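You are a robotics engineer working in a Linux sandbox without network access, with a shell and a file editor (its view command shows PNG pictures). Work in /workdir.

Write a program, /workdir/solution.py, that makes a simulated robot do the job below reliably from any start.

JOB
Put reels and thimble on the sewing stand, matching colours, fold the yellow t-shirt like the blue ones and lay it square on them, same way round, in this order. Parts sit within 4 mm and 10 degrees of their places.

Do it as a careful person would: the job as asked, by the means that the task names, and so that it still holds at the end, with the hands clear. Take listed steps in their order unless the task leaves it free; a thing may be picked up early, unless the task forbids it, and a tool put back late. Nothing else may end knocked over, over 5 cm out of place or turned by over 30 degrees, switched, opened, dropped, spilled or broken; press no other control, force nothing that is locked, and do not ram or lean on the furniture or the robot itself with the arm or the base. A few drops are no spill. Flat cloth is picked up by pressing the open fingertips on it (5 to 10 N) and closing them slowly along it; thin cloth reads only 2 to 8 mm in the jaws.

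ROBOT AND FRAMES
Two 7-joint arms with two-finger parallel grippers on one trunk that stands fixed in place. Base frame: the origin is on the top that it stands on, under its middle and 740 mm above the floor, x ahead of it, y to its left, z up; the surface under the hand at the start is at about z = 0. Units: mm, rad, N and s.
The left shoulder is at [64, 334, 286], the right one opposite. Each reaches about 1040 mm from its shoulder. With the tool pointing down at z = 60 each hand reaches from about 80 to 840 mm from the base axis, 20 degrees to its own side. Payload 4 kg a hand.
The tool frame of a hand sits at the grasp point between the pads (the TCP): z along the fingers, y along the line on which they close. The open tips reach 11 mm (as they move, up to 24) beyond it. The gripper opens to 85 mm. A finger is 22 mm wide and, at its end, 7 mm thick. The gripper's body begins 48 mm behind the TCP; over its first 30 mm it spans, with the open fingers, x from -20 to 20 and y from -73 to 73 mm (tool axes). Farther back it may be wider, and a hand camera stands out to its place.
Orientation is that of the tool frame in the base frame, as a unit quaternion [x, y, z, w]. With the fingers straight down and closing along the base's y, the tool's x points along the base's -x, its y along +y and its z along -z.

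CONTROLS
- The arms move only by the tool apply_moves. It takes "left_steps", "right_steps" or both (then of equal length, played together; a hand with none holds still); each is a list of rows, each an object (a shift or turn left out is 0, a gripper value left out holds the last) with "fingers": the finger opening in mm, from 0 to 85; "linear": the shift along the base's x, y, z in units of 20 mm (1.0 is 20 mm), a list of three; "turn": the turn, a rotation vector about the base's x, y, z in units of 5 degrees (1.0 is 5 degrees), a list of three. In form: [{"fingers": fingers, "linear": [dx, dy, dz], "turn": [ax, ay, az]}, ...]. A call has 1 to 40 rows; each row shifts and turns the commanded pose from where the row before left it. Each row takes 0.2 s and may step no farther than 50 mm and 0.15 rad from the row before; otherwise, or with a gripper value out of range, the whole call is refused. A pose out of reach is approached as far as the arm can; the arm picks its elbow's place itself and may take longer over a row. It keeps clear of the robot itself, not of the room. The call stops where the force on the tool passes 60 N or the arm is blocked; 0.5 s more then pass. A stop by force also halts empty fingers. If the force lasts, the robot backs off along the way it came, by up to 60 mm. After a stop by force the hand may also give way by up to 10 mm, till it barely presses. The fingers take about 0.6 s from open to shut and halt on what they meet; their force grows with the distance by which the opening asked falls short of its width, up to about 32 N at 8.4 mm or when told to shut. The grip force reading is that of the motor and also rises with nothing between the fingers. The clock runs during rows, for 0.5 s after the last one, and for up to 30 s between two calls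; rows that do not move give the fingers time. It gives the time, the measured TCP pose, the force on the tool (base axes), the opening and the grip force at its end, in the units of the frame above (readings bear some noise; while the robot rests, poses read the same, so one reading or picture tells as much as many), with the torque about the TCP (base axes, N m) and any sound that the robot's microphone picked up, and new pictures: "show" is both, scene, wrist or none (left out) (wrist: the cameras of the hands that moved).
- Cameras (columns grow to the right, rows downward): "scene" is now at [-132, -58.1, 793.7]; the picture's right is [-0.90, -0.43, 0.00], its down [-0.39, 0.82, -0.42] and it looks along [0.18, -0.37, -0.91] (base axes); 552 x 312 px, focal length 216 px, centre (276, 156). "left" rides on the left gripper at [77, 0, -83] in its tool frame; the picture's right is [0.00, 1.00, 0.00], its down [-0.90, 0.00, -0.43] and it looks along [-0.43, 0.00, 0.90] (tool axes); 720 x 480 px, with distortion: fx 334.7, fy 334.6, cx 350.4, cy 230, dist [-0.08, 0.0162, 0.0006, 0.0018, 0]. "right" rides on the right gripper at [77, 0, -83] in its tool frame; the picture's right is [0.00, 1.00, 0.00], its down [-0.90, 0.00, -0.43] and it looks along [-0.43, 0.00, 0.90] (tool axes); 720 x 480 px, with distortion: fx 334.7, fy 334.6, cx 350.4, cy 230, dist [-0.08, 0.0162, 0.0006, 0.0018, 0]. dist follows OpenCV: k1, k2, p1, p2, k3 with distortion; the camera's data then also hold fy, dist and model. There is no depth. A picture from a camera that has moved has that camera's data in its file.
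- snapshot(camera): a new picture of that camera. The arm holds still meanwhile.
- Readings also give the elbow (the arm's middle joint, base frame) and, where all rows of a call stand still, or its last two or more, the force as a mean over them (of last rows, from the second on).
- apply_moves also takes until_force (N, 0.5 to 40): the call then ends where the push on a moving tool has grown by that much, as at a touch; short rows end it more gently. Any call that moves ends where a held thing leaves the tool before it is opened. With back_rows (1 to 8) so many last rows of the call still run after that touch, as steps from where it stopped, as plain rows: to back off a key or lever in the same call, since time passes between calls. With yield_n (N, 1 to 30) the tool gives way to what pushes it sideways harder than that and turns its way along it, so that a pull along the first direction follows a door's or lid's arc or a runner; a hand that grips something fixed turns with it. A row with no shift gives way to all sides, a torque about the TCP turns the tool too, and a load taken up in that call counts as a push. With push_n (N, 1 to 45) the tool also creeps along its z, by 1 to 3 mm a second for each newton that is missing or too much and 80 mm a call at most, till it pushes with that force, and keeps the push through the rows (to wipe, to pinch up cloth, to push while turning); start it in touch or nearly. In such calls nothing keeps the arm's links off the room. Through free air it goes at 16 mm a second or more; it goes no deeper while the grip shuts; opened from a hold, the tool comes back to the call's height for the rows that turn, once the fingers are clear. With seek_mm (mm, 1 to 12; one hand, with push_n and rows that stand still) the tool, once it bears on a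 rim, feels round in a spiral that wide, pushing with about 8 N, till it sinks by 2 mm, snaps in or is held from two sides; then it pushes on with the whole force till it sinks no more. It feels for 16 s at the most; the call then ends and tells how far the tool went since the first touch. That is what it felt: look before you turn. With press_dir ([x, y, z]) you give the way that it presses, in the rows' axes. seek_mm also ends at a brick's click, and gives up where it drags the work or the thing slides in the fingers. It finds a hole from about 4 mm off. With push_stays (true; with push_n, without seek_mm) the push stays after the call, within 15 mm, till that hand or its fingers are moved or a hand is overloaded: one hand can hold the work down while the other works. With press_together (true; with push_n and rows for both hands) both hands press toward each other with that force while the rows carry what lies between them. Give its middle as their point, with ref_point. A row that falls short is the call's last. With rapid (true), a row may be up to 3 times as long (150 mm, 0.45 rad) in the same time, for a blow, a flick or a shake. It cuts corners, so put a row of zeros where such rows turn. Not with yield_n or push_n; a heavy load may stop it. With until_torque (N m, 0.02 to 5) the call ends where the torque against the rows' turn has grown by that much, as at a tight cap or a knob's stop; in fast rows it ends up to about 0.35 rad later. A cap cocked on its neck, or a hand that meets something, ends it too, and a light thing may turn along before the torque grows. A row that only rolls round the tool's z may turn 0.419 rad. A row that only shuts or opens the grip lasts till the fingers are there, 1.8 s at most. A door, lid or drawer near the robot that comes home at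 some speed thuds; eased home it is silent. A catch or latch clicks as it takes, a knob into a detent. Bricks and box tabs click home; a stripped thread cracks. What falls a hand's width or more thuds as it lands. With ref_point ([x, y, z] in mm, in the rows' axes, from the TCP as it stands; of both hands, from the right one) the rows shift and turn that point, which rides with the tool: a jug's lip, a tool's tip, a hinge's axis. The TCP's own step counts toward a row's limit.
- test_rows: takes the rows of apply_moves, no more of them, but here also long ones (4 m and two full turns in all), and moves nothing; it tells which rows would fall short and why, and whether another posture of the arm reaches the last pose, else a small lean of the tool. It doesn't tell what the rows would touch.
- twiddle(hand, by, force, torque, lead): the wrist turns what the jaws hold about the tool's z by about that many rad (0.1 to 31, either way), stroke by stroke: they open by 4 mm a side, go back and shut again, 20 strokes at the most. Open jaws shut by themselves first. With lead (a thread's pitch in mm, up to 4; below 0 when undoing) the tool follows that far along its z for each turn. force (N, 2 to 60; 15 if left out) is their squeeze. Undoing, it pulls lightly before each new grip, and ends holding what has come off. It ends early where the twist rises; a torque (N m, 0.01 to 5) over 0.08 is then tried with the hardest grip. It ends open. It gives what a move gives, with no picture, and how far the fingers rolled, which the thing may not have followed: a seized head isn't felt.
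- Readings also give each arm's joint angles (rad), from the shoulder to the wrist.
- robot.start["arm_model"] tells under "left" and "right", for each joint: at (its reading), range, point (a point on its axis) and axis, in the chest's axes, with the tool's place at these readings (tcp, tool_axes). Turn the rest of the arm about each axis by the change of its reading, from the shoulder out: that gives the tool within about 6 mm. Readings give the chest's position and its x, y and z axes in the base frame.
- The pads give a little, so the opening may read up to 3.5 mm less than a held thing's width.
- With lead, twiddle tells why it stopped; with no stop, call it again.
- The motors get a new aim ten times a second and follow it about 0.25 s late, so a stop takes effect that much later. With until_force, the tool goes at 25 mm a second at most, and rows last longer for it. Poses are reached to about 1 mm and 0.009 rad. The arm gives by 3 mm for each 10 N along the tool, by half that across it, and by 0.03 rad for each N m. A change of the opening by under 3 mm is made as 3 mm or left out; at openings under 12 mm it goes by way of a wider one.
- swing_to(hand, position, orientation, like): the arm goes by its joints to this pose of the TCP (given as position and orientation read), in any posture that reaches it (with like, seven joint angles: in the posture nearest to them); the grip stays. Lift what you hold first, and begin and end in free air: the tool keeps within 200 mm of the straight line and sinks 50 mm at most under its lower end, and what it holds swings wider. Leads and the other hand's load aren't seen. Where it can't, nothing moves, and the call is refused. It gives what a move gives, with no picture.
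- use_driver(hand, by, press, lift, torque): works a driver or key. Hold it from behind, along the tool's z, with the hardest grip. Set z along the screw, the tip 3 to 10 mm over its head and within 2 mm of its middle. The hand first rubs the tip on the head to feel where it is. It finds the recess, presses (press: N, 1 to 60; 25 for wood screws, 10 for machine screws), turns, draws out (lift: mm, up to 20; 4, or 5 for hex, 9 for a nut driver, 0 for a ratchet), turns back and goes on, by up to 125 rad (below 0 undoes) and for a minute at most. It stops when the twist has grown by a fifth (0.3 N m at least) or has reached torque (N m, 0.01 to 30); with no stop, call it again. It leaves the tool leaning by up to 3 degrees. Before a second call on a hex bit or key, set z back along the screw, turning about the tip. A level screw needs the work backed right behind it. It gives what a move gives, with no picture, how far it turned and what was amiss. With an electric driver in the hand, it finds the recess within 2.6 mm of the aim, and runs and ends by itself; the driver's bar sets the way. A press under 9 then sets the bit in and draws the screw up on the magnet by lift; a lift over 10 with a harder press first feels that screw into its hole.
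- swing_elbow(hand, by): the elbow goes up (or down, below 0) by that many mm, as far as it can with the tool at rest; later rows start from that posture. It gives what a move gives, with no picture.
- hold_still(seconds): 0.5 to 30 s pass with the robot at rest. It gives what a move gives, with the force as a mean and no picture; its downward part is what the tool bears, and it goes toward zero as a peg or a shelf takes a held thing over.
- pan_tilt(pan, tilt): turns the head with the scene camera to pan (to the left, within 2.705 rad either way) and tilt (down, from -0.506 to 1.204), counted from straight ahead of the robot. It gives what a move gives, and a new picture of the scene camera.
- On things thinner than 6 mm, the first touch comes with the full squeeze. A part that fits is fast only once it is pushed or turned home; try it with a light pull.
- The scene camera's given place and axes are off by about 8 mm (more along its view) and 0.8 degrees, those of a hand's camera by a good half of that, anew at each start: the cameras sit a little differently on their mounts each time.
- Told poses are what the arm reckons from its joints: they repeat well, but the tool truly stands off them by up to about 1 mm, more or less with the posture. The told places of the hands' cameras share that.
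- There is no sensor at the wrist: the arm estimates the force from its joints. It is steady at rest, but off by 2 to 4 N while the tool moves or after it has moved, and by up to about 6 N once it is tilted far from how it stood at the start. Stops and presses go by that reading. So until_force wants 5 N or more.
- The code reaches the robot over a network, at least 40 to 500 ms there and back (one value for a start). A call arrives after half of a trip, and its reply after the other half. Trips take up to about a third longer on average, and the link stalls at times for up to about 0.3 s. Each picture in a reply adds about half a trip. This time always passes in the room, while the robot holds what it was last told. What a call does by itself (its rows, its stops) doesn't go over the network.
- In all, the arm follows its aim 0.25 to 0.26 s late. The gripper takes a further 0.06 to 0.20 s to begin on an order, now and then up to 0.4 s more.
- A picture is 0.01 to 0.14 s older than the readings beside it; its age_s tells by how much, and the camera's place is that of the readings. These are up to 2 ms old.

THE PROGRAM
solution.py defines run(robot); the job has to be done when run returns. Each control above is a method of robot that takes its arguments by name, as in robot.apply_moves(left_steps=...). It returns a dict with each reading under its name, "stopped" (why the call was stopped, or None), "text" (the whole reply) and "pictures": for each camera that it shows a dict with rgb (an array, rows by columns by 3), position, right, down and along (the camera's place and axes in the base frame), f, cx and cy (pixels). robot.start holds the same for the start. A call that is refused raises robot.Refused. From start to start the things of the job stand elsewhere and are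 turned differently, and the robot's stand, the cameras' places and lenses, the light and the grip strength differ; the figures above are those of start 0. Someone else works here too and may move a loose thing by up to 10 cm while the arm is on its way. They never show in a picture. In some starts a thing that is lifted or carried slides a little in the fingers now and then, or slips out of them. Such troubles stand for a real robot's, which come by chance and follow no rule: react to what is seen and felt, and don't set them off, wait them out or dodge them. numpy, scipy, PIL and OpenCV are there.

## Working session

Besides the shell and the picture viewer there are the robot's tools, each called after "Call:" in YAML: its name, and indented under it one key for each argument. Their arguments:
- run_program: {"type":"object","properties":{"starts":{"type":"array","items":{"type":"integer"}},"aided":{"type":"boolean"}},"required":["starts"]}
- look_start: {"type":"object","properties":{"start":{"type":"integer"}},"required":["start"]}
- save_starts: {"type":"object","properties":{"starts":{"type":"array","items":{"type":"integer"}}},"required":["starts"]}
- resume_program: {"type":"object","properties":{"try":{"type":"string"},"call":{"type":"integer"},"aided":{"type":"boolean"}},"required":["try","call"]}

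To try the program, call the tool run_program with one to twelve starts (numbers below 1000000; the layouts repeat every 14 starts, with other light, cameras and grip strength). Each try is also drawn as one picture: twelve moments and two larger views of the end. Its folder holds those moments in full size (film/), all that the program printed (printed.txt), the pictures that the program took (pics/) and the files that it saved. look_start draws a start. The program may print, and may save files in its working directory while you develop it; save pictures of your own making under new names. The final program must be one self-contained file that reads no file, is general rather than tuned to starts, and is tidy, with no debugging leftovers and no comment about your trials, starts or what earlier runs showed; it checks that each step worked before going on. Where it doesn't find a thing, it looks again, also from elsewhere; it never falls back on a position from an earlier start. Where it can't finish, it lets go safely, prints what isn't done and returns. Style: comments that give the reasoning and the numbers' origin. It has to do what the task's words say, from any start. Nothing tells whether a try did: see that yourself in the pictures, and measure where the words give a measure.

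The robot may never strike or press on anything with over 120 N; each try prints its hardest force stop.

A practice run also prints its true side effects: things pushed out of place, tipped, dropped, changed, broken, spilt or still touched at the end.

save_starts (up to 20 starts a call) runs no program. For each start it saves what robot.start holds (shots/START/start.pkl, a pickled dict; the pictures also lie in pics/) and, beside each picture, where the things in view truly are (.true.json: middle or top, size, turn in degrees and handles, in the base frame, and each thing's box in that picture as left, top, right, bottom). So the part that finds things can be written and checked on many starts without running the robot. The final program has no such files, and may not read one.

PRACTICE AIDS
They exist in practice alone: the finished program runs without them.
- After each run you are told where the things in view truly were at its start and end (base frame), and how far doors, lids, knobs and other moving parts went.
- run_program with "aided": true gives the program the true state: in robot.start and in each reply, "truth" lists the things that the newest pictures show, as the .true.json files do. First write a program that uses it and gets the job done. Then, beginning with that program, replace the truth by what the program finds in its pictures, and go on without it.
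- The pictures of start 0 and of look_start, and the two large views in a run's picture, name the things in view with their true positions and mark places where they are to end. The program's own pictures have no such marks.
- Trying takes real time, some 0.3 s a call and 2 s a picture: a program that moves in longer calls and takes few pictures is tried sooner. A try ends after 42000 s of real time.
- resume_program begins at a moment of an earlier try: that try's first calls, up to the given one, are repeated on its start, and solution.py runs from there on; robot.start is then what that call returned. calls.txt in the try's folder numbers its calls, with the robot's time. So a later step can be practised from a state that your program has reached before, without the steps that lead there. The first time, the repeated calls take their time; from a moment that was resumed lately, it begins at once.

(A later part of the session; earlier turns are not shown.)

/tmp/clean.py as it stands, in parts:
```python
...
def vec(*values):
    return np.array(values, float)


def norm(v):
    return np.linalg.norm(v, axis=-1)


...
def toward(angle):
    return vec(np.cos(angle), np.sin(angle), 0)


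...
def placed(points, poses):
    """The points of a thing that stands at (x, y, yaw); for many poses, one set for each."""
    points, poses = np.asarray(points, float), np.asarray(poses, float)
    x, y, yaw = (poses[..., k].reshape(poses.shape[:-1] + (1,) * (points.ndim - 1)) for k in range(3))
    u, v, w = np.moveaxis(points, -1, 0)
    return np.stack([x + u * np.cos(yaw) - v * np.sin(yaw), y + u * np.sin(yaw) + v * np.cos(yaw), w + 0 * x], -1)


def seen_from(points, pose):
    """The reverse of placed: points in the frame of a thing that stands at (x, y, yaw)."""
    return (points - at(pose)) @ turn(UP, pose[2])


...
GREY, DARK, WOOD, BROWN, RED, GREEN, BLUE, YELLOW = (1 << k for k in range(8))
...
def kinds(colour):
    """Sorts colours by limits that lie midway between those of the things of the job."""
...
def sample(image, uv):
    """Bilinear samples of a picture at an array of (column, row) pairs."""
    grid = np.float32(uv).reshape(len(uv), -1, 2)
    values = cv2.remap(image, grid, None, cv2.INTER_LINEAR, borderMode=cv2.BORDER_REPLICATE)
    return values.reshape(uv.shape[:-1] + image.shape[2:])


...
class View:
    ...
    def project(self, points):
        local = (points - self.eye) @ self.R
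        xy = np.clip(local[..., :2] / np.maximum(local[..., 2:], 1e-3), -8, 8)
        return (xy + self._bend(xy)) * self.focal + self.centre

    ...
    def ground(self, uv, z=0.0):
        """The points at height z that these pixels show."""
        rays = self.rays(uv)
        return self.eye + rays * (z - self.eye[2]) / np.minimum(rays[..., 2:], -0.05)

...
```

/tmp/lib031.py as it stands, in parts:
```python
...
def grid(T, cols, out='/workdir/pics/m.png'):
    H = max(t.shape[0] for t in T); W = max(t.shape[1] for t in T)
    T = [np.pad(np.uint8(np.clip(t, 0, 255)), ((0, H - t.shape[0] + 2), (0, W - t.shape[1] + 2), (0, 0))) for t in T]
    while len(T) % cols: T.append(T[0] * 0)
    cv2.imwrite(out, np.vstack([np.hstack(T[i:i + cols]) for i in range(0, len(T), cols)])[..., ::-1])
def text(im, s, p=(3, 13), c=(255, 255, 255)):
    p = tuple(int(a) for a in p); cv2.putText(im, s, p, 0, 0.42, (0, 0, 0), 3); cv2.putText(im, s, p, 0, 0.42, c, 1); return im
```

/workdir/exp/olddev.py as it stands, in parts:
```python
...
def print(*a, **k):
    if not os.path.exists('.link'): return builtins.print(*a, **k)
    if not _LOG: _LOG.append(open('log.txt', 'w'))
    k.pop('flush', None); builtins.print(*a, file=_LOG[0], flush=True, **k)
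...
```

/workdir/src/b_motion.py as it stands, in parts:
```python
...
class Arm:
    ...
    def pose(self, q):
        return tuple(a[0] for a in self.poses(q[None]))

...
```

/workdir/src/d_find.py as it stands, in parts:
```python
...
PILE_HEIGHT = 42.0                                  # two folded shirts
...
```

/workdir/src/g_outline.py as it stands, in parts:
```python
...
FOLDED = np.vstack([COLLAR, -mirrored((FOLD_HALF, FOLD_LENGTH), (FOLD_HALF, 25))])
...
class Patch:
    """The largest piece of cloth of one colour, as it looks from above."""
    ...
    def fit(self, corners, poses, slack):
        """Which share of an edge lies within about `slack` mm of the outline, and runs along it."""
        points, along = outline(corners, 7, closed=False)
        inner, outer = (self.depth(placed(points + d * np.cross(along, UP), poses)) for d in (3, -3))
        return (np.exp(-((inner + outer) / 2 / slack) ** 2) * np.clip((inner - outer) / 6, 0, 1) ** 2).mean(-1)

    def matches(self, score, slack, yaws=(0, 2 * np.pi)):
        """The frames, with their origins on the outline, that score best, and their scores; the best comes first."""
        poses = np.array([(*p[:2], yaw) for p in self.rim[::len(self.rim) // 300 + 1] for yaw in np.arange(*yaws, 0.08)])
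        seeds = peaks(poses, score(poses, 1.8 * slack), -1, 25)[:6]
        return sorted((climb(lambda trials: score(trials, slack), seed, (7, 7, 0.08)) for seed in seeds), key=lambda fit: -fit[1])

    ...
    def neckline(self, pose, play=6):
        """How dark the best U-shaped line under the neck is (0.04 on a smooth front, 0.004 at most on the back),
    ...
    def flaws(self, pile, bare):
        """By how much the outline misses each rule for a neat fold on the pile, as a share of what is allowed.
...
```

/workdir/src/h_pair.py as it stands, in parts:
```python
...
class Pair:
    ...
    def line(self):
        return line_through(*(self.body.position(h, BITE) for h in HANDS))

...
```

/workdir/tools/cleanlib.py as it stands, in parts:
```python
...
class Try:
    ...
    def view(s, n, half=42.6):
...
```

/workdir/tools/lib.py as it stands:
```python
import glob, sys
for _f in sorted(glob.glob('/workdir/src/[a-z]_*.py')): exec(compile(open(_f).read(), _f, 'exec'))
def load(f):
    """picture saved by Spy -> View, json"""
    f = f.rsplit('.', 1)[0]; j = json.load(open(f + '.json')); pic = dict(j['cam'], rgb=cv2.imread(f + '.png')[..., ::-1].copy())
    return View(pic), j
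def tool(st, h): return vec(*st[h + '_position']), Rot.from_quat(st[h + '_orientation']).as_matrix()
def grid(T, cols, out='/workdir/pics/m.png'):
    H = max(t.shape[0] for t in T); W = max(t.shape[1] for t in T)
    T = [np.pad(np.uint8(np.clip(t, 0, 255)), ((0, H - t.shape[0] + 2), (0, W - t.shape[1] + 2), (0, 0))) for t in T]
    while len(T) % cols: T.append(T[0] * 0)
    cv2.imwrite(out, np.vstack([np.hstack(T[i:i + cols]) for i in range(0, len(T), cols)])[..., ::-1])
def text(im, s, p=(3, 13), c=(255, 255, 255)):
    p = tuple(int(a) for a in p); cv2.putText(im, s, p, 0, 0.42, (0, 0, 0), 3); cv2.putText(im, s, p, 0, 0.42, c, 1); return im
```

Call:
run_program:
  starts: [1088,1089,1090,1091,1092,1093,1094,1095,1096,1097,1098,1099]

```text
start 1088: the program ran to its end; ended at 779 s after 273 calls; force stops 0; side effects: none; picture: runs/039_start1088/film.png
truly, at the start (base frame, mm): sewing stand middle [0.0, -161.0, 31.0], turned -16.0 degrees; green thread reel middle [281.0, -194.0, 19.0], turned -172.0 degrees; blue thread reel middle [221.0, -69.0, 19.0], turned -158.0 degrees; red thread reel middle [326.0, -99.0, 19.0], turned 149.0 degrees; white thread reel middle [199.0, -220.0, 19.0], turned 93.0 degrees; brass thimble middle [241.0, -116.0, 12.0], turned -89.0 degrees; yellow t-shirt middle [201.0, 144.0, 33.0], its own corners (two of the hem, then the upper outer ends) [[221.0, 81.0, 2.0], [228.0, 114.0, 1.0], [157.0, 205.0, 1.0], [254.0, 81.0, 1.0]], the middle of its top edge [184.0, 90.0, 30.0], 21% lying open
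truly, at the end (base frame, mm): sewing stand middle [2.0, -160.0, 31.0], turned -18.0 degrees; green thread reel middle [40.0, -142.0, 35.0], turned 156.0 degrees; blue thread reel middle [-16.0, -123.0, 35.0], turned 178.0 degrees; red thread reel middle [-35.0, -180.0, 35.0], turned 164.0 degrees; white thread reel middle [22.0, -199.0, 35.0], turned 24.0 degrees; brass thimble middle [2.0, -160.0, 56.0], turned -112.0 degrees; yellow t-shirt middle [91.0, 569.0, 52.0], its own corners (two of the hem, then the upper outer ends) [[-13.0, 566.0, 43.0], [14.0, 592.0, 43.0], [64.0, 539.0, 50.0], [73.0, 615.0, 43.0]], the middle of its top edge [-13.0, 615.0, 43.0], 29% lying open; leaflet middle [-229.0, -164.0, 133.0], turned 94.0 degrees; folded blue t-shirt middle [78.0, 569.0, 31.0], turned 72.0 degrees; folded blue t-shirt middle [90.0, 566.0, 10.0], turned 71.0 degrees

start 1089: the program ran to its end; ended at 687 s after 231 calls; force stops 0; side effects: none; picture: runs/039_start1089/film.png
truly, at the start (base frame, mm): sewing stand middle [48.0, -580.0, 31.0], turned 123.0 degrees; green thread reel middle [203.0, -631.0, 19.0], turned 12.0 degrees; blue thread reel middle [342.0, -648.0, 19.0], turned -122.0 degrees; red thread reel middle [292.0, -544.0, 19.0], turned 81.0 degrees; white thread reel middle [325.0, -398.0, 19.0], turned 80.0 degrees; brass thimble middle [268.0, -712.0, 12.0], turned -122.0 degrees; yellow t-shirt middle [142.0, -153.0, 33.0], its own corners (two of the hem, then the upper outer ends) [[130.0, -218.0, 2.0], [151.0, -193.0, 1.0], [133.0, -79.0, 1.0], [158.0, -234.0, 1.0]], the middle of its top edge [102.0, -192.0, 31.0], 20% lying open; leaflet middle [-221.0, -606.0, 133.0], turned 89.0 degrees
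truly, at the end (base frame, mm): sewing stand middle [49.0, -579.0, 31.0], turned 123.0 degrees; green thread reel middle [8.0, -569.0, 35.0], turned -33.0 degrees; blue thread reel middle [41.0, -620.0, 35.0], turned -158.0 degrees; red thread reel middle [91.0, -588.0, 35.0], turned 35.0 degrees; white thread reel middle [57.0, -537.0, 35.0], turned 23.0 degrees; brass thimble middle [50.0, -579.0, 56.0], turned -144.0 degrees; yellow t-shirt middle [210.0, 98.0, 53.0], its own corners (two of the hem, then the upper outer ends) [[113.0, 94.0, 43.0], [135.0, 123.0, 43.0], [186.0, 82.0, 50.0], [181.0, 164.0, 43.0]], the middle of its top edge [100.0, 82.0, 49.0], 27% lying open; leaflet middle [-221.0, -606.0, 133.0], turned 89.0 degrees; folded blue t-shirt middle [200.0, 92.0, 31.0], turned 95.0 degrees; folded blue t-shirt middle [198.0, 98.0, 10.0], turned 92.0 degrees

start 1090: the program ran to its end; ended at 589 s after 186 calls; force stops 0; side effects: none; picture: runs/039_start1090/film.png
truly, at the start (base frame, mm): sewing stand middle [170.0, -626.0, 31.0], turned 168.0 degrees; green thread reel middle [382.0, -561.0, 19.0], turned 84.0 degrees; blue thread reel middle [403.0, -806.0, 19.0], turned 110.0 degrees; red thread reel middle [430.0, -678.0, 19.0], turned 91.0 degrees; white thread reel middle [322.0, -534.0, 19.0], turned -66.0 degrees; brass thimble middle [426.0, -447.0, 12.0], turned -107.0 degrees; yellow t-shirt middle [256.0, -331.0, 33.0], its own corners (two of the hem, then the upper outer ends) [[281.0, -392.0, 2.0], [286.0, -359.0, 1.0], [208.0, -274.0, 1.0], [314.0, -390.0, 1.0]], the middle of its top edge [244.0, -386.0, 31.0], 21% lying open; leaflet middle [-32.0, -609.0, 133.0], turned 87.0 degrees;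 folded blue t-shirt middle [222.0, 43.0, 31.0], turned 123.0 degrees; folded blue t-shirt middle [219.0, 54.0, 10.0], turned 121.0 degrees
truly, at the end (base frame, mm): sewing stand middle [170.0, -626.0, 31.0], turned 168.0 degrees; green thread reel middle [134.0, -648.0, 35.0], turned 38.0 degrees; blue thread reel middle [194.0, -661.0, 35.0], turned 89.0 degrees; red thread reel middle [206.0, -603.0, 35.0], turned 91.0 degrees; white thread reel middle [148.0, -590.0, 35.0], turned -90.0 degrees; brass thimble middle [171.0, -626.0, 56.0], turned -151.0 degrees; yellow t-shirt middle [227.0, 47.0, 52.0], its own corners (two of the hem, then the upper outer ends) [[152.0, -21.0, 44.0], [145.0, 16.0, 43.0], [230.0, 9.0, 43.0], [186.0, 77.0, 51.0]], the middle of its top edge [139.0, -26.0, 46.0], 28% lying open; leaflet middle [-32.0, -609.0, 133.0], turned 87.0 degrees; folded blue t-shirt middle [222.0, 43.0, 31.0], turned 123.0 degrees; folded blue t-shirt middle [219.0, 54.0, 10.0], turned 121.0 degrees

start 1091: the program ran to its end; ended at 600 s after 209 calls; force stops 0; side effects: none; picture: runs/039_start1091/film.png
truly, at the start (base frame, mm): sewing stand middle [124.0, -625.0, 31.0], turned 120.0 degrees; green thread reel middle [440.0, -459.0, 19.0], turned -105.0 degrees; blue thread reel middle [497.0, -673.0, 19.0], turned -74.0 degrees; red thread reel middle [270.0, -578.0, 19.0], turned -141.0 degrees; white thread reel middle [355.0, -401.0, 19.0], turned 82.0 degrees; brass thimble middle [452.0, -632.0, 12.0], turned -95.0 degrees; yellow t-shirt middle [230.0, -243.0, 33.0], its own corners (two of the hem, then the upper outer ends) [[204.0, -304.0, 2.0], [231.0, -284.0, 1.0], [237.0, -169.0, 1.0], [228.0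, -326.0, 1.0]], the middle of its top edge [182.0, -273.0, 31.0], 21% lying open; folded blue t-shirt middle [316.0, -3.0, 31.0], turned 76.0 degrees; folded blue t-shirt middle [320.0, 6.0, 10.0], turned 73.0 degrees
truly, at the end (base frame, mm): sewing stand middle [124.0, -625.0, 31.0], turned 120.0 degrees; green thread reel middle [82.0, -614.0, 35.0], turned -128.0 degrees; blue thread reel middle [113.0, -667.0, 35.0], turned -119.0 degrees; red thread reel middle [166.0, -637.0, 35.0], turned -164.0 degrees; white thread reel middle [136.0, -584.0, 35.0], turned 37.0 degrees; brass thimble middle [125.0, -625.0, 56.0], turned -118.0 degrees; yellow t-shirt middle [324.0, -2.0, 53.0], its own corners (two of the hem, then the upper outer ends) [[226.0, 23.0, 43.0], [235.0, 44.0, 43.0], [310.0, -41.0, 51.0], [311.0, 66.0, 43.0]], the middle of its top edge [214.0, 29.0, 64.0], 27% lying open; leaflet middle [-95.0, -652.0, 133.0], turned 89.0 degrees

start 1092: the program ran to its end; ended at 1046 s after 344 calls; force stops 0; side effects: none; picture: runs/039_start1092/film.png
truly, at the start (base frame, mm): sewing stand middle [76.0, -673.0, 31.0], turned 161.0 degrees; green thread reel middle [327.0, -705.0, 19.0], turned -4.0 degrees; blue thread reel middle [381.0, -575.0, 19.0], turned -59.0 degrees; red thread reel middle [173.0, -440.0, 19.0], turned -121.0 degrees; white thread reel middle [402.0, -435.0, 19.0], turned -100.0 degrees; brass thimble middle [328.0, -450.0, 12.0], turned 49.0 degrees; yellow t-shirt middle [204.0, -246.0, 33.0], its own corners (two of the hem, then the upper outer ends) [[182.0, -308.0, 2.0], [208.0, -286.0, 1.0], [206.0, -171.0, 1.0], [208.0, -329.0, 1.0]], the middle of its top edge [159.0, -279.0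, 30.0], 21% lying open; leaflet middle [-140.0, -614.0, 133.0], turned 87.0 degrees; folded blue t-shirt middle [307.0, 64.0, 31.0], turned 69.0 degrees; folded blue t-shirt middle [312.0, 67.0, 10.0], turned 66.0 degrees
truly, at the end (base frame, mm): sewing stand middle [77.0, -671.0, 31.0], turned 161.0 degrees; green thread reel middle [39.0, -690.0, 35.0], turned -49.0 degrees; blue thread reel middle [96.0, -710.0, 35.0], turned -112.0 degrees; red thread reel middle [115.0, -653.0, 35.0], turned 126.0 degrees; white thread reel middle [59.0, -632.0, 35.0], turned -166.0 degrees; brass thimble middle [77.0, -671.0, 56.0], turned -92.0 degrees; yellow t-shirt middle [328.0, 57.0, 53.0], its own corners (two of the hem, then the upper outer ends) [[211.0, 58.0, 50.0], [255.0, 94.0, 43.0], [289.0, 25.0, 42.0], [320.0, 102.0, 50.0]], the middle of its top edge [222.0, 91.0, 43.0], 28% lying open; leaflet middle [-140.0, -614.0, 133.0], turned 87.0 degrees; folded blue t-shirt middle [307.0, 64.0, 31.0], turned 69.0 degrees

start 1093: the program ran to its end; ended at 964 s after 302 calls; force stops 0; side effects: none; picture: runs/039_start1093/film.png
truly, at the start (base frame, mm): sewing stand middle [282.0, -581.0, 31.0], turned -64.0 degrees; green thread reel middle [447.0, -422.0, 19.0], turned 62.0 degrees; blue thread reel middle [315.0, -786.0, 19.0], turned 93.0 degrees; red thread reel middle [443.0, -778.0, 19.0], turned 87.0 degrees; white thread reel middle [356.0, -716.0, 19.0], turned -21.0 degrees; brass thimble middle [478.0, -621.0, 12.0], turned 67.0 degrees; yellow t-shirt middle [345.0, -308.0, 33.0], its own corners (two of the hem, then the upper outer ends) [[338.0, -374.0, 2.0], [358.0, -347.0, 1.0], [329.0, -235.0, 1.0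], [368.0, -388.0, 1.0]], the middle of its top edge [308.0, -351.0, 30.0], 21% lying open; leaflet middle [-80.0, -657.0, 133.0], turned 88.0 degrees; folded blue t-shirt middle [317.0, 47.0, 31.0], turned 82.0 degrees; folded blue t-shirt middle [319.0, 61.0, 10.0], turned 80.0 degrees
truly, at the end (base frame, mm): sewing stand middle [282.0, -581.0, 31.0], turned -64.0 degrees; green thread reel middle [323.0, -595.0, 35.0], turned 40.0 degrees; blue thread reel middle [297.0, -540.0, 35.0], turned 90.0 degrees; red thread reel middle [242.0, -567.0, 35.0], turned 78.0 degrees; white thread reel middle [269.0, -621.0, 35.0], turned -22.0 degrees; brass thimble middle [283.0, -581.0, 56.0], turned 67.0 degrees; yellow t-shirt middle [331.0, 42.0, 52.0], its own corners (two of the hem, then the upper outer ends) [[207.0, 21.0, 43.0], [233.0, 86.0, 43.0], [311.0, -2.0, 51.0], [320.0, 84.0, 43.0]], the middle of its top edge [233.0, 59.0, 52.0], 28% lying open; leaflet middle [-80.0, -657.0, 133.0], turned 88.0 degrees; folded blue t-shirt middle [319.0, 61.0, 10.0], turned 80.0 degrees

start 1094: the program ran to its end; ended at 1322 s after 424 calls; force stops 0; side effects: none; picture: runs/039_start1094/film.png
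truly, at the start (base frame, mm): sewing stand middle [153.0, -624.0, 31.0], turned 89.0 degrees; green thread reel middle [257.0, -412.0, 19.0], turned -67.0 degrees; blue thread reel middle [310.0, -438.0, 19.0], turned -79.0 degrees; red thread reel middle [265.0, -666.0, 19.0], turned 176.0 degrees; white thread reel middle [407.0, -468.0, 19.0], turned -24.0 degrees; brass thimble middle [314.0, -604.0, 12.0], turned 59.0 degrees; yellow t-shirt middle [270.0, -225.0, 33.0], its own corners (two of the hem, then the upper outer ends) [[281.0, -291.0, 2.0], [293.0, -260.0, 1.0], [236.0, -159.0, 1.0], [314.0, -296.0, 1.0]], the middle of its top edge [246.0, -276.0, 30.0], 21% lying open; leaflet middle [-61.0, -624.0, 133.0], turned 98.0 degrees; folded blue t-shirt middle [282.0, 69.0, 31.0], turned 105.0 degrees; folded blue t-shirt middle [279.0, 71.0, 10.0], turned 102.0 degrees
truly, at the end (base frame, mm): sewing stand middle [153.0, -624.0, 31.0], turned 89.0 degrees; green thread reel middle [123.0, -593.0, 35.0], turned -112.0 degrees; blue thread reel middle [122.0, -653.0, 35.0], turned -148.0 degrees; red thread reel middle [183.0, -655.0, 35.0], turned 180.0 degrees; white thread reel middle [184.0, -594.0, 35.0], turned -92.0 degrees; brass thimble middle [153.0, -624.0, 56.0], turned 37.0 degrees; yellow t-shirt middle [293.0, 77.0, 54.0], its own corners (two of the hem, then the upper outer ends) [[202.0, 42.0, 43.0], [198.0, 88.0, 43.0], [289.0, 43.0, 43.0], [271.0, 96.0, 57.0]], the middle of its top edge [185.0, 51.0, 48.0], 28% lying open; leaflet middle [-61.0, -624.0, 133.0], turned 98.0 degrees; folded blue t-shirt middle [282.0, 69.0, 31.0], turned 105.0 degrees; folded blue t-shirt middle [279.0, 71.0, 10.0], turned 102.0 degrees

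start 1095: the program ran to its end; ended at 658 s after 210 calls; force stops 0; side effects: none; picture: runs/039_start1095/film.png
truly, at the start (base frame, mm): sewing stand middle [186.0, -593.0, 31.0], turned 161.0 degrees; green thread reel middle [411.0, -551.0, 19.0], turned -38.0 degrees; blue thread reel middle [421.0, -492.0, 19.0], turned -7.0 degrees; red thread reel middle [402.0, -640.0, 19.0], turned 117.0 degrees; white thread reel middle [457.0, -701.0, 19.0], turned -160.0 degrees; brass thimble middle [238.0, -359.0, 12.0], turned 71.0 degrees; yellow t-shirt middle [249.0, -243.0, 33.0], its own corners (two of the hem, then the upper outer ends) [[267.0, -307.0, 2.0], [275.0, -275.0, 1.0], [208.0, -181.0, 1.0], [300.0, -309.0, 1.0]], the middle of its top edge [230.0, -296.0, 30.0], 21% lying open; folded blue t-shirt middle [231.0, -18.0, 31.0], turned 84.0 degrees; folded blue t-shirt middle [234.0, -4.0, 10.0], turned 81.0 degrees
truly, at the end (base frame, mm): sewing stand middle [186.0, -593.0, 31.0], turned 161.0 degrees; green thread reel middle [148.0, -613.0, 35.0], turned -82.0 degrees; blue thread reel middle [205.0, -631.0, 35.0], turned -44.0 degrees; red thread reel middle [226.0, -574.0, 35.0], turned 111.0 degrees; white thread reel middle [169.0, -555.0, 35.0], turned 179.0 degrees; brass thimble middle [187.0, -594.0, 56.0], turned -176.0 degrees; yellow t-shirt middle [238.0, -16.0, 53.0], its own corners (two of the hem, then the upper outer ends) [[142.0, -4.0, 43.0], [151.0, 22.0, 43.0], [224.0, -36.0, 50.0], [211.0, 57.0, 43.0]], the middle of its top edge [126.0, -7.0, 48.0], 27% lying open; leaflet middle [-73.0, -654.0, 133.0], turned 88.0 degrees

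start 1096: the program ran to its end; ended at 523 s after 177 calls; force stops 0; side effects: none; picture: runs/039_start1096/film.png
truly, at the start (base frame, mm): sewing stand middle [262.0, -586.0, 31.0], turned 39.0 degrees; green thread reel middle [428.0, -780.0, 19.0], turned -75.0 degrees; blue thread reel middle [462.0, -573.0, 19.0], turned -153.0 degrees; red thread reel middle [416.0, -446.0, 19.0], turned -2.0 degrees; white thread reel middle [402.0, -691.0, 19.0], turned 153.0 degrees; brass thimble middle [469.0, -623.0, 12.0], turned -167.0 degrees; yellow t-shirt middle [242.0, -334.0, 33.0], its own corners (two of the hem, then the upper outer ends) [[264.0, -397.0, 2.0], [270.0, -364.0, 1.0], [197.0, -275.0, 1.0], [297.0, -397.0, 1.0]], the middle of its top edge [227.0, -388.0, 30.0], 21% lying open; folded blue t-shirt middle [256.0, -22.0, 31.0], turned 75.0 degrees; folded blue t-shirt middle [260.0, -13.0, 10.0], turned 73.0 degrees
truly, at the end (base frame, mm): sewing stand middle [262.0, -586.0, 31.0], turned 39.0 degrees; green thread reel middle [267.0, -543.0, 35.0], turned -68.0 degrees; blue thread reel middle [220.0, -581.0, 35.0], turned -158.0 degrees; red thread reel middle [259.0, -629.0, 35.0], turned -45.0 degrees; white thread reel middle [305.0, -591.0, 35.0], turned 157.0 degrees; brass thimble middle [263.0, -586.0, 56.0], turned -166.0 degrees; yellow t-shirt middle [261.0, -26.0, 53.0], its own corners (two of the hem, then the upper outer ends) [[161.0, -20.0, 43.0], [175.0, 2.0, 43.0], [228.0, -53.0, 51.0], [262.0, 21.0, 45.0]], the middle of its top edge [159.0, 3.0, 54.0], 27% lying open; leaflet middle [-39.0, -626.0, 133.0], turned 82.0 degrees

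start 1097: the program ran to its end; ended at 820 s after 262 calls; force stops 0; side effects: none; picture: runs/039_start1097/film.png
truly, at the start (base frame, mm): sewing stand middle [53.0, -158.0, 31.0], turned -50.0 degrees; green thread reel middle [209.0, -147.0, 19.0], turned -60.0 degrees; blue thread reel middle [330.0, -49.0, 19.0], turned 27.0 degrees; red thread reel middle [212.0, -241.0, 19.0], turned -175.0 degrees; white thread reel middle [293.0, -303.0, 19.0], turned 9.0 degrees; brass thimble middle [144.0, -7.0, 12.0], turned 124.0 degrees; yellow t-shirt middle [219.0, 161.0, 33.0], its own corners (two of the hem, then the upper outer ends) [[214.0, 95.0, 2.0], [233.0, 122.0, 1.0], [202.0, 234.0, 1.0], [245.0, 82.0, 1.0]], the middle of its top edge [184.0, 117.0, 30.0], 21% lying open
truly, at the end (base frame, mm): sewing stand middle [55.0, -157.0, 31.0], turned -54.0 degrees; green thread reel middle [98.0, -162.0, 35.0], turned -59.0 degrees; blue thread reel middle [63.0, -115.0, 35.0], turned -23.0 degrees; red thread reel middle [13.0, -150.0, 35.0], turned 180.0 degrees; white thread reel middle [49.0, -200.0, 35.0], turned -128.0 degrees; brass thimble middle [56.0, -156.0, 56.0], turned 79.0 degrees; yellow t-shirt middle [230.0, 589.0, 53.0], its own corners (two of the hem, then the upper outer ends) [[147.0, 595.0, 43.0], [137.0, 617.0, 43.0], [223.0, 567.0, 42.0], [198.0, 613.0, 55.0]], the middle of its top edge [112.0, 563.0, 45.0], 29% lying open; leaflet middle [-222.0, -188.0, 133.0], turned 84.0 degrees; folded blue t-shirt middle [210.0, 575.0, 31.0], turned 98.0 degrees; folded blue t-shirt middle [206.0, 572.0, 10.0], turned 97.0 degrees

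start 1098: the program ran to its end; ended at 861 s after 277 calls; force stops 0; side effects: none; picture: runs/039_start1098/film.png
truly, at the start (base frame, mm): sewing stand middle [286.0, -639.0, 31.0], turned -7.0 degrees; green thread reel middle [304.0, -800.0, 19.0], turned 168.0 degrees; blue thread reel middle [405.0, -803.0, 19.0], turned 98.0 degrees; red thread reel middle [409.0, -597.0, 19.0], turned 83.0 degrees; white thread reel middle [456.0, -529.0, 19.0], turned -166.0 degrees; brass thimble middle [423.0, -656.0, 12.0], turned 15.0 degrees; yellow t-shirt middle [310.0, -330.0, 33.0], its own corners (two of the hem, then the upper outer ends) [[323.0, -395.0, 2.0], [333.0, -363.0, 1.0], [273.0, -265.0, 1.0], [356.0, -399.0, 1.0]], the middle of its top edge [287.0, -381.0, 30.0], 21% lying open; leaflet middle [-24.0, -612.0, 133.0], turned 81.0 degrees; folded blue t-shirt middle [247.0, 104.0, 31.0], turned 57.0 degrees; folded blue t-shirt middle [255.0, 106.0, 10.0], turned 55.0 degrees
truly, at the end (base frame, mm): sewing stand middle [287.0, -638.0, 31.0], turned -7.0 degrees; green thread reel middle [321.0, -611.0, 35.0], turned -171.0 degrees; blue thread reel middle [261.0, -603.0, 35.0], turned 98.0 degrees; red thread reel middle [253.0, -664.0, 35.0], turned 37.0 degrees; white thread reel middle [314.0, -672.0, 35.0], turned 171.0 degrees; brass thimble middle [287.0, -639.0, 56.0], turned -7.0 degrees; yellow t-shirt middle [255.0, 100.0, 53.0], its own corners (two of the hem, then the upper outer ends) [[189.0, 169.0, 43.0], [193.0, 207.0, 43.0], [236.0, 77.0, 43.0], [261.0, 149.0, 55.0]], the middle of its top edge [154.0, 151.0, 57.0], 27% lying open; leaflet middle [-24.0, -612.0, 133.0], turned 81.0 degrees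; folded blue t-shirt middle [247.0, 104.0, 31.0], turned 57.0 degrees; folded blue t-shirt middle [255.0, 106.0, 10.0], turned 55.0 degrees

start 1099: the program ran to its end; ended at 620 s after 202 calls; force stops 0; side effects: none; picture: runs/039_start1099/film.png
truly, at the start (base frame, mm): sewing stand middle [204.0, 707.0, 31.0], turned 178.0 degrees; green thread reel middle [201.0, 473.0, 19.0], turned -126.0 degrees; blue thread reel middle [68.0, 632.0, 19.0], turned -85.0 degrees; red thread reel middle [151.0, 578.0, 19.0], turned -63.0 degrees; white thread reel middle [90.0, 708.0, 19.0], turned -43.0 degrees; brass thimble middle [-30.0, 475.0, 12.0], turned 154.0 degrees; yellow t-shirt middle [145.0, 168.0, 33.0], its own corners (two of the hem, then the upper outer ends) [[158.0, 233.0, 2.0], [136.0, 208.0, 1.0], [154.0, 93.0, 1.0], [129.0, 249.0, 1.0]], the middle of its top edge [185.0, 207.0, 30.0], 21% lying open; folded blue t-shirt middle [242.0, -75.0, 31.0], turned -76.0 degrees; folded blue t-shirt middle [244.0, -77.0, 10.0], turned -79.0 degrees
truly, at the end (base frame, mm): sewing stand middle [205.0, 708.0, 31.0], turned 178.0 degrees; green thread reel middle [173.0, 679.0, 35.0], turned -104.0 degrees; blue thread reel middle [234.0, 677.0, 35.0], turned -85.0 degrees; red thread reel middle [236.0, 738.0, 35.0], turned -63.0 degrees; white thread reel middle [175.0, 739.0, 35.0], turned -46.0 degrees; brass thimble middle [205.0, 708.0, 56.0], turned 61.0 degrees; yellow t-shirt middle [229.0, -92.0, 53.0], its own corners (two of the hem, then the upper outer ends) [[309.0, -73.0, 43.0], [334.0, -78.0, 43.0], [248.0, -90.0, 53.0], [252.0, -143.0, 43.0]], the middle of its top edge [337.0, -60.0, 61.0],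 28% lying open; leaflet middle [467.0, 591.0, 133.0], turned -96.0 degrees; folded blue t-shirt middle [243.0, -83.0, 31.0], turned -77.0 degrees; folded blue t-shirt middle [246.0, -80.0, 10.0], turned -77.0 degrees
```

```bash
cd /workdir; for d in runs/039_*; do echo "$d printed: $(wc -c < $d/printed.txt 2>/dev/null) $(head -c 300 $d/printed.txt 2>/dev/null)"; done; python3 tools/cleanends.py 039; ls runs/039_start1088 runs/039_start1088/film; head -5 runs/039_start1088/calls.txt; cat tools/picrange.py
```

```text
runs/039_start1088 printed: 0 
runs/039_start1089 printed: 0 
runs/039_start1090 printed: 0 
runs/039_start1091 printed: 0 
runs/039_start1092 printed: 0 
runs/039_start1093 printed: 0 
runs/039_start1094 printed: 0 
runs/039_start1095 printed: 0 
runs/039_start1096 printed: 0 
runs/039_start1097 printed: 0 
runs/039_start1098 printed: 0 
runs/039_start1099 printed: 0 
1088 /270_left.png /310_left.png edges [-13.5  -5.3   4.2   4.6] out [ 1.9  3.1  3.6 13.4] {'edge': 0.67, 'size': 0.79, 'stic': 0.3, 'corn': -0.0, 'crea': 0.5, 'squa': 0.6, 'coll': 0.37, 'pile': 0.0}
1089 /234_left.png /275_left.png edges [ 3.7 -6.   4.3  1. ] out [ 2.   2.4  4.3 12.4] {'edge': 0.3, 'size': 0.27, 'stic': 0.36, 'corn': 0.2, 'crea': 0.47, 'squa': 0.54, 'coll': 0.35, 'pile': 0.0}
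1090 /193_left.png /227_left.png edges [-11.1   2.4   4.3  11.9] out [ 1.7  2.5  6.7 10.8] {'edge': 0.59, 'size': 0.65, 'stic': 0.56, 'corn': 0.63, 'crea': 0.37, 'squa': 0.96, 'coll': 0.38, 'pile': 0.0}
1091 220_right.png 251_right.png edges [ 0.8 -3.2  6.9  8.8] out [5.2 9.6 4.7 8.5] {'edge': 0.44, 'size': 0.44, 'stic': 0.8, 'corn': 0.38, 'crea': 0.67, 'squa': 0.46, 'coll': 0.37, 'pile': 0.0}
1092 /364_left.png /399_left.png edges [ -3.  -13.8   6.2  -7.8] out [ 1.8  3.4  2.2 11.6] {'edge': 0.69, 'size': 0.26, 'stic': 0.29, 'corn': 0.45, 'crea': 0.53, 'squa': 0.58, 'coll': 0.39, 'pile': 0.34}
1093 /323_left.png /355_left.png edges [-6.1 -8.2  5.1  8.8] out [1.7 2.  1.8 4. ] {'edge': 0.44, 'size': 0.75, 'stic': 0.5, 'corn': 0.13, 'crea': 0.59, 'squa': 0.68, 'coll': 0.43, 'pile': 0.0}
1094 /449_left.png /481_left.png edges [ 3.9 -0.2 12.2  0. ] out [ 2.5  3.4  3.4 15.9] {'edge': 0.61, 'size': 0.3, 'stic': 0.49, 'corn': 0.49, 'crea': 0.7, 'squa': 1.13, 'coll': 0.36, 'pile': 0.0}
1095 223_right.png 255_right.png edges [-2.9  1.4 -0.2  7.2] out [ 2.4  3.5  2.6 11.3] {'edge': 0.36, 'size': 0.14, 'stic': 0.3, 'corn': 0.47, 'crea': 0.47, 'squa': 0.63, 'coll': 0.44, 'pile': 0.02}
1096 185_right.png 218_right.png edges [-1.1 -3.8  2.8  2.3] out [2.9 3.9 2.5 8.8] {'edge': 0.19, 'size': 0.07, 'stic': 0.33, 'corn': 0.27, 'crea': 0.48, 'squa': 0.6, 'coll': 0.36, 'pile': 0.01}
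1097 /257_left.png /298_left.png edges [  5.5 -15.2  20.7  -1.3] out [ 2.7  4.2  3.4 11.6] {'edge': 1.03, 'size': 0.63, 'stic': 0.35, 'corn': 0.34, 'crea': 0.58, 'squa': 0.76, 'coll': 0.43, 'pile': 0.0}
1098 /212_left.png /326_left.png edges [-8.5 -0.1  4.   8.8] out [2.4 6.4 4.8 4.1] {'edge': 0.44, 'size': 0.47, 'stic': 0.53, 'corn': 0.63, 'crea': 0.77, 'squa': 1.1, 'coll': 0.39, 'pile': 0.0}
1099 196_right.png /233_left.png edges [ -9.6 -15.2  -0.5  -7.9] out [ 3.6  7.4  3.1 10.6] {'edge': 0.76, 'size': 0.26, 'stic': 0.62, 'corn': 0.58, 'crea': 0.57, 'squa': 0.72, 'coll': 0.38, 'pile': 0.26}
runs/039_start1088:
calls.txt
film
film.png
pics
printed.txt
solution.py

runs/039_start1088/film:
00_0s.png
01_26s.png
02_48s.png
03_93s.png
04_136s.png
05_170s.png
06_251s.png
07_315s.png
08_437s.png
09_620s.png
10_692s.png
11_779s.png
1 1.9 s pan_tilt
2 4.7 s pan_tilt
3 6.6 s pan_tilt
4 8.5 s swing_elbow
5 11.2 s apply_moves
"""picrange.py DIR FROM TO [cols] : hand pictures of a try"""
exec(open('/workdir/tools/lib.py').read())
T=[]; cols=int(sys.argv[4]) if len(sys.argv)>4 else 5; w=1440//cols
for f in sorted(glob.glob(f'/workdir/runs/{sys.argv[1]}/pics/*.png')):
    n=f.split('/')[-1][:-4]
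    if 'scene' in f or not int(sys.argv[2])<=int(n[:3])<=int(sys.argv[3]): continue
    im = cv2.resize(cv2.imread(f)[..., ::-1], (w,w*2//3), interpolation=cv2.INTER_AREA).copy(); j=json.load(open(f[:-4]+'.json'))
    T.append(text(im, n+' %d %d %d'%tuple(j['position'])))
grid(T,cols)
```

View /workdir/pics/m.png

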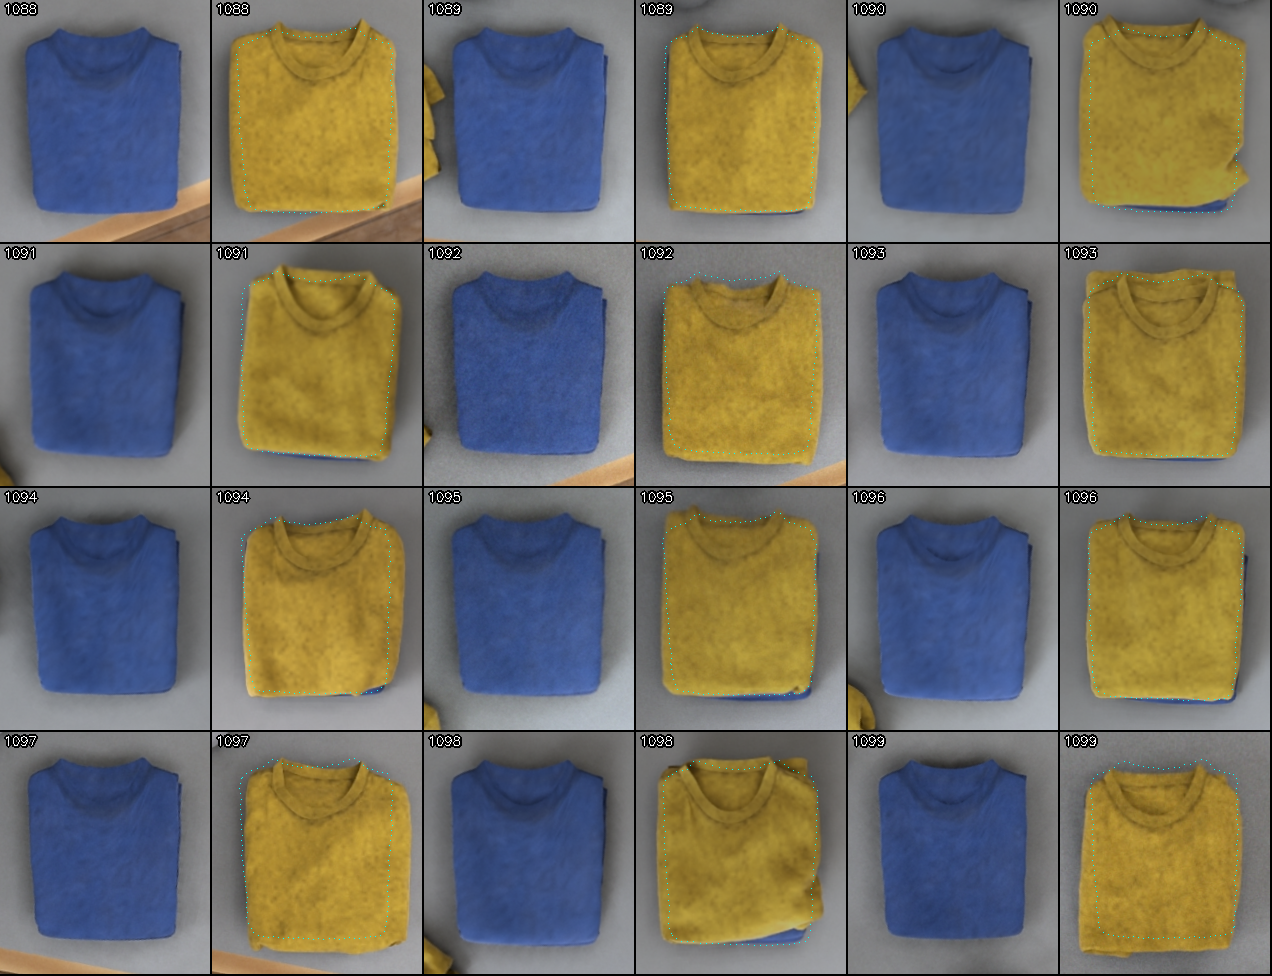

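```bash
cd /workdir; cat > /tmp/chk.py <<'EOF'
exec(open('/workdir/tools/cleanlib.py').read())
E = {  # stand x y turn | green blue red white thimble | yellow middle | blue middle, turn
1088: ((2,-160,-18),(40,-142),(-16,-123),(-35,-180),(22,-199),(2,-160),(91,569),(78,569,72)),
1089: ((49,-579,123),(8,-569),(41,-620),(91,-588),(57,-537),(50,-579),(210,98),(200,92,95)),
1090: ((170,-626,168),(134,-648),(194,-661),(206,-603),(148,-590),(171,-626),(227,47),(222,43,123)),
1091: ((124,-625,120),(82,-614),(113,-667),(166,-637),(136,-584),(125,-625),(324,-2),(316,-3,76)),
1092: ((77,-671,161),(39,-690),(96,-710),(115,-653),(59,-632),(77,-671),(328,57),(307,64,69)),
1093: ((282,-581,-64),(323,-595),(297,-540),(242,-567),(269,-621),(283,-581),(331,42),(317,47,82)),
1094: ((153,-624,89),(123,-593),(122,-653),(183,-655),(184,-594),(153,-624),(293,77),(282,69,105)),
1095: ((186,-593,161),(148,-613),(205,-631),(226,-574),(169,-555),(187,-594),(238,-16),(231,-18,84)),
1096: ((262,-586,39),(267,-543),(220,-581),(259,-629),(305,-591),(263,-586),(261,-26),(256,-22,75)),
1097: ((55,-157,-54),(98,-162),(63,-115),(13,-150),(49,-200),(56,-156),(230,589),(210,575,98)),
1098: ((287,-638,-7),(321,-611),(261,-603),(253,-664),(314,-672),(287,-639),(255,100),(247,104,57)),
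1099: ((205,708,178),(173,679),(234,677),(236,738),(175,739),(205,708),(229,-92),(243,-83,-77))}
P = {1088:('270_left','310_left'),1089:('234_left','275_left'),1090:('193_left','227_left'),1091:('220_right','251_right'),1092:('364_left','399_left'),1093:('323_left','355_left'),1094:('449_left','481_left'),1095:('223_right','255_right'),1096:('185_right','218_right'),1097:('257_left','298_left'),1098:('212_left','326_left'),1099:('196_right','233_left')}
OUT = []; log = lambda *a: OUT.append(a); T = []
for n, e in E.items():
    s = e[0]; seats = [np.array(s[:2]) + 42.4 * toward(np.radians(s[2] + 45 + 90 * k))[:2] for k in range(4)] + [np.array(s[:2])]
    d = np.array(e[6]) - e[7][:2]; a = np.radians(e[7][2])
    t = Try(f'039_start{n}'); b, v = (t.view(x) for x in P[n])
    k = b.kinds[60:330, 170:550]; c = b.ground(np.argwhere(k == BLUE).mean(0)[::-1] + (170, 60), 38)
    B = Patch([b], c, BLUE, PILE_HEIGHT - 4); pose, sc = B.matches(lambda *t: B.fit(FOLDED, *t), 4)[0]
    Yp = Patch([v], c, YELLOW, PILE_HEIGHT + 14); fl = Yp.flaws(pose, B); er = OUT[-1][1]
    dark, x = max(Yp.neckline(vec(*placed(((er[0] + er[2]) / 2, er[3] + 2 - p, 0), pose)[:2], pose[2]), 24) for p in (0, 8, 16))
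    print(n, 'parts off', np.round([norm(np.array(p) - q) for p, q in zip(e[1:6], seats)], 1), 'true mid', np.round([d @ (np.cos(a), np.sin(a)), d @ (-np.sin(a), np.cos(a))]),
          'edges', er, 'size', np.round(er[2:] - er[:2]), 'out', OUT[-1][2], 'corner in %.0f' % (fl['corners'] * 25), 'sq %.0f' % (fl['square'] * 17), 'collar x %.0f' % x)
    if n in (1090, 1093, 1094, 1097, 1098, 1099):
        pts = placed(np.dstack([*np.meshgrid(np.arange(-130, 130, .6), np.arange(40, -240, -.6))] + [np.full((467, 434), 56)]), pose)
        im = np.uint8(np.clip(sample(v.rgb * (130 / np.median(v.rgb[np.abs(v.colour).max(2) < .1], 0)).astype(np.float32), v.project(pts)), 0, 255)).copy()
        for p in seen_from(B.rim, pose)[::2]: cv2.circle(im, (int((p[0] + 130) / .6), int((40 - p[1]) / .6)), 1, (0, 255, 255), -1)
        cv2.line(im, (10, 455), (10 + int(25 / .6), 455), (255, 255, 255), 2)
        T.append(text(im, str(n) + '   (bar 25 mm)'))
grid(T, 3)
EOF
python3 /tmp/chk.py
```

```text
1088 parts off [1.3 1.5 1.1 1.4 0. ] true mid [  4. -12.] edges [-9.6 -6.2  2.6 -2.6] size [12.  4.] out [ 1.9  3.9  2.7 11.1] corner in 7 sq 8 collar x 12
1089 parts off [1.3 0.9 0.6 1.  1. ] true mid [  5. -10.] edges [ 1.4 -0.3 -0.4  4. ] size [-2.  4.] out [ 1.9  2.7  3.6 13.3] corner in 9 sq 9 collar x -9
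1090 parts off [1.2 1.1 0.5 1.2 1. ] true mid [ 1. -6.] edges [-4.6  1.3  4.8  5.7] size [9. 4.] out [ 2.8  4.9 11.4  8.7] corner in 15 sq 16 collar x -12
1091 parts off [1.  1.  1.5 1.  1. ] true mid [ 3. -8.] edges [ 0.   2.1  2.6 13.3] size [ 3. 11.] out [3.1 5.6 2.6 5.1] corner in 8 sq 7 collar x 4
1092 parts off [0.4 1.  0.6 1.1 0. ] true mid [  1. -22.] edges [ -4.2 -17.8   2.6 -14.7] size [7. 3.] out [ 2.2  2.   2.9 12.7] corner in 17 sq 7 collar x -6
1093 parts off [0.9 1.5 0.2 0.8 1. ] true mid [ -3. -15.] edges [-7.1 -4.   1.2  6.5] size [ 8. 11.] out [3.4 4.4 2.4 6.9] corner in 6 sq 14 collar x -2
1094 parts off [0.7 0.7 0.7 0.7 0. ] true mid [  5. -13.] edges [-3.4 -1.2  8.   2. ] size [11.  3.] out [ 2.2  4.8  2.8 17.7] corner in 15 sq 20 collar x -6
1095 parts off [1.4 0.4 1.9 1.6 1.4] true mid [ 3. -7.] edges [3.9 1.7 4.1 4.8] size [0. 3.] out [ 2.3  4.1  2.5 10.4] corner in 10 sq 10 collar x -6
1096 parts off [1.  0.6 1.7 1.  1. ] true mid [-3. -6.] edges [-0.4  0.5  0.3  2.8] size [1. 2.] out [1.8 2.6 1.6 9.4] corner in 9 sq 9 collar x -2
1097 parts off [2.  1.4 0.4 1.3 1.4] true mid [ 11. -22.] edges [  0.5 -13.5  14.3  -0.7] size [14. 13.] out [ 2.6  4.5  3.9 11.6] corner in 4 sq 12 collar x -4
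1098 parts off [1.1 1.6 0.6 1.1 1. ] true mid [ 1. -9.] edges [-2.8  4.8  5.9  9.5] size [9. 5.] out [2.1 7.  6.1 4.6] corner in 18 sq 18 collar x -10
1099 parts off [1.  0.1 1.1 1.1 0. ] true mid [  6. -16.] edges [-1.9 -7.2  7.3  0.5] size [9. 8.] out [ 2.8  7.3  3.2 10.4] corner in 7 sq 13 collar x -9
```

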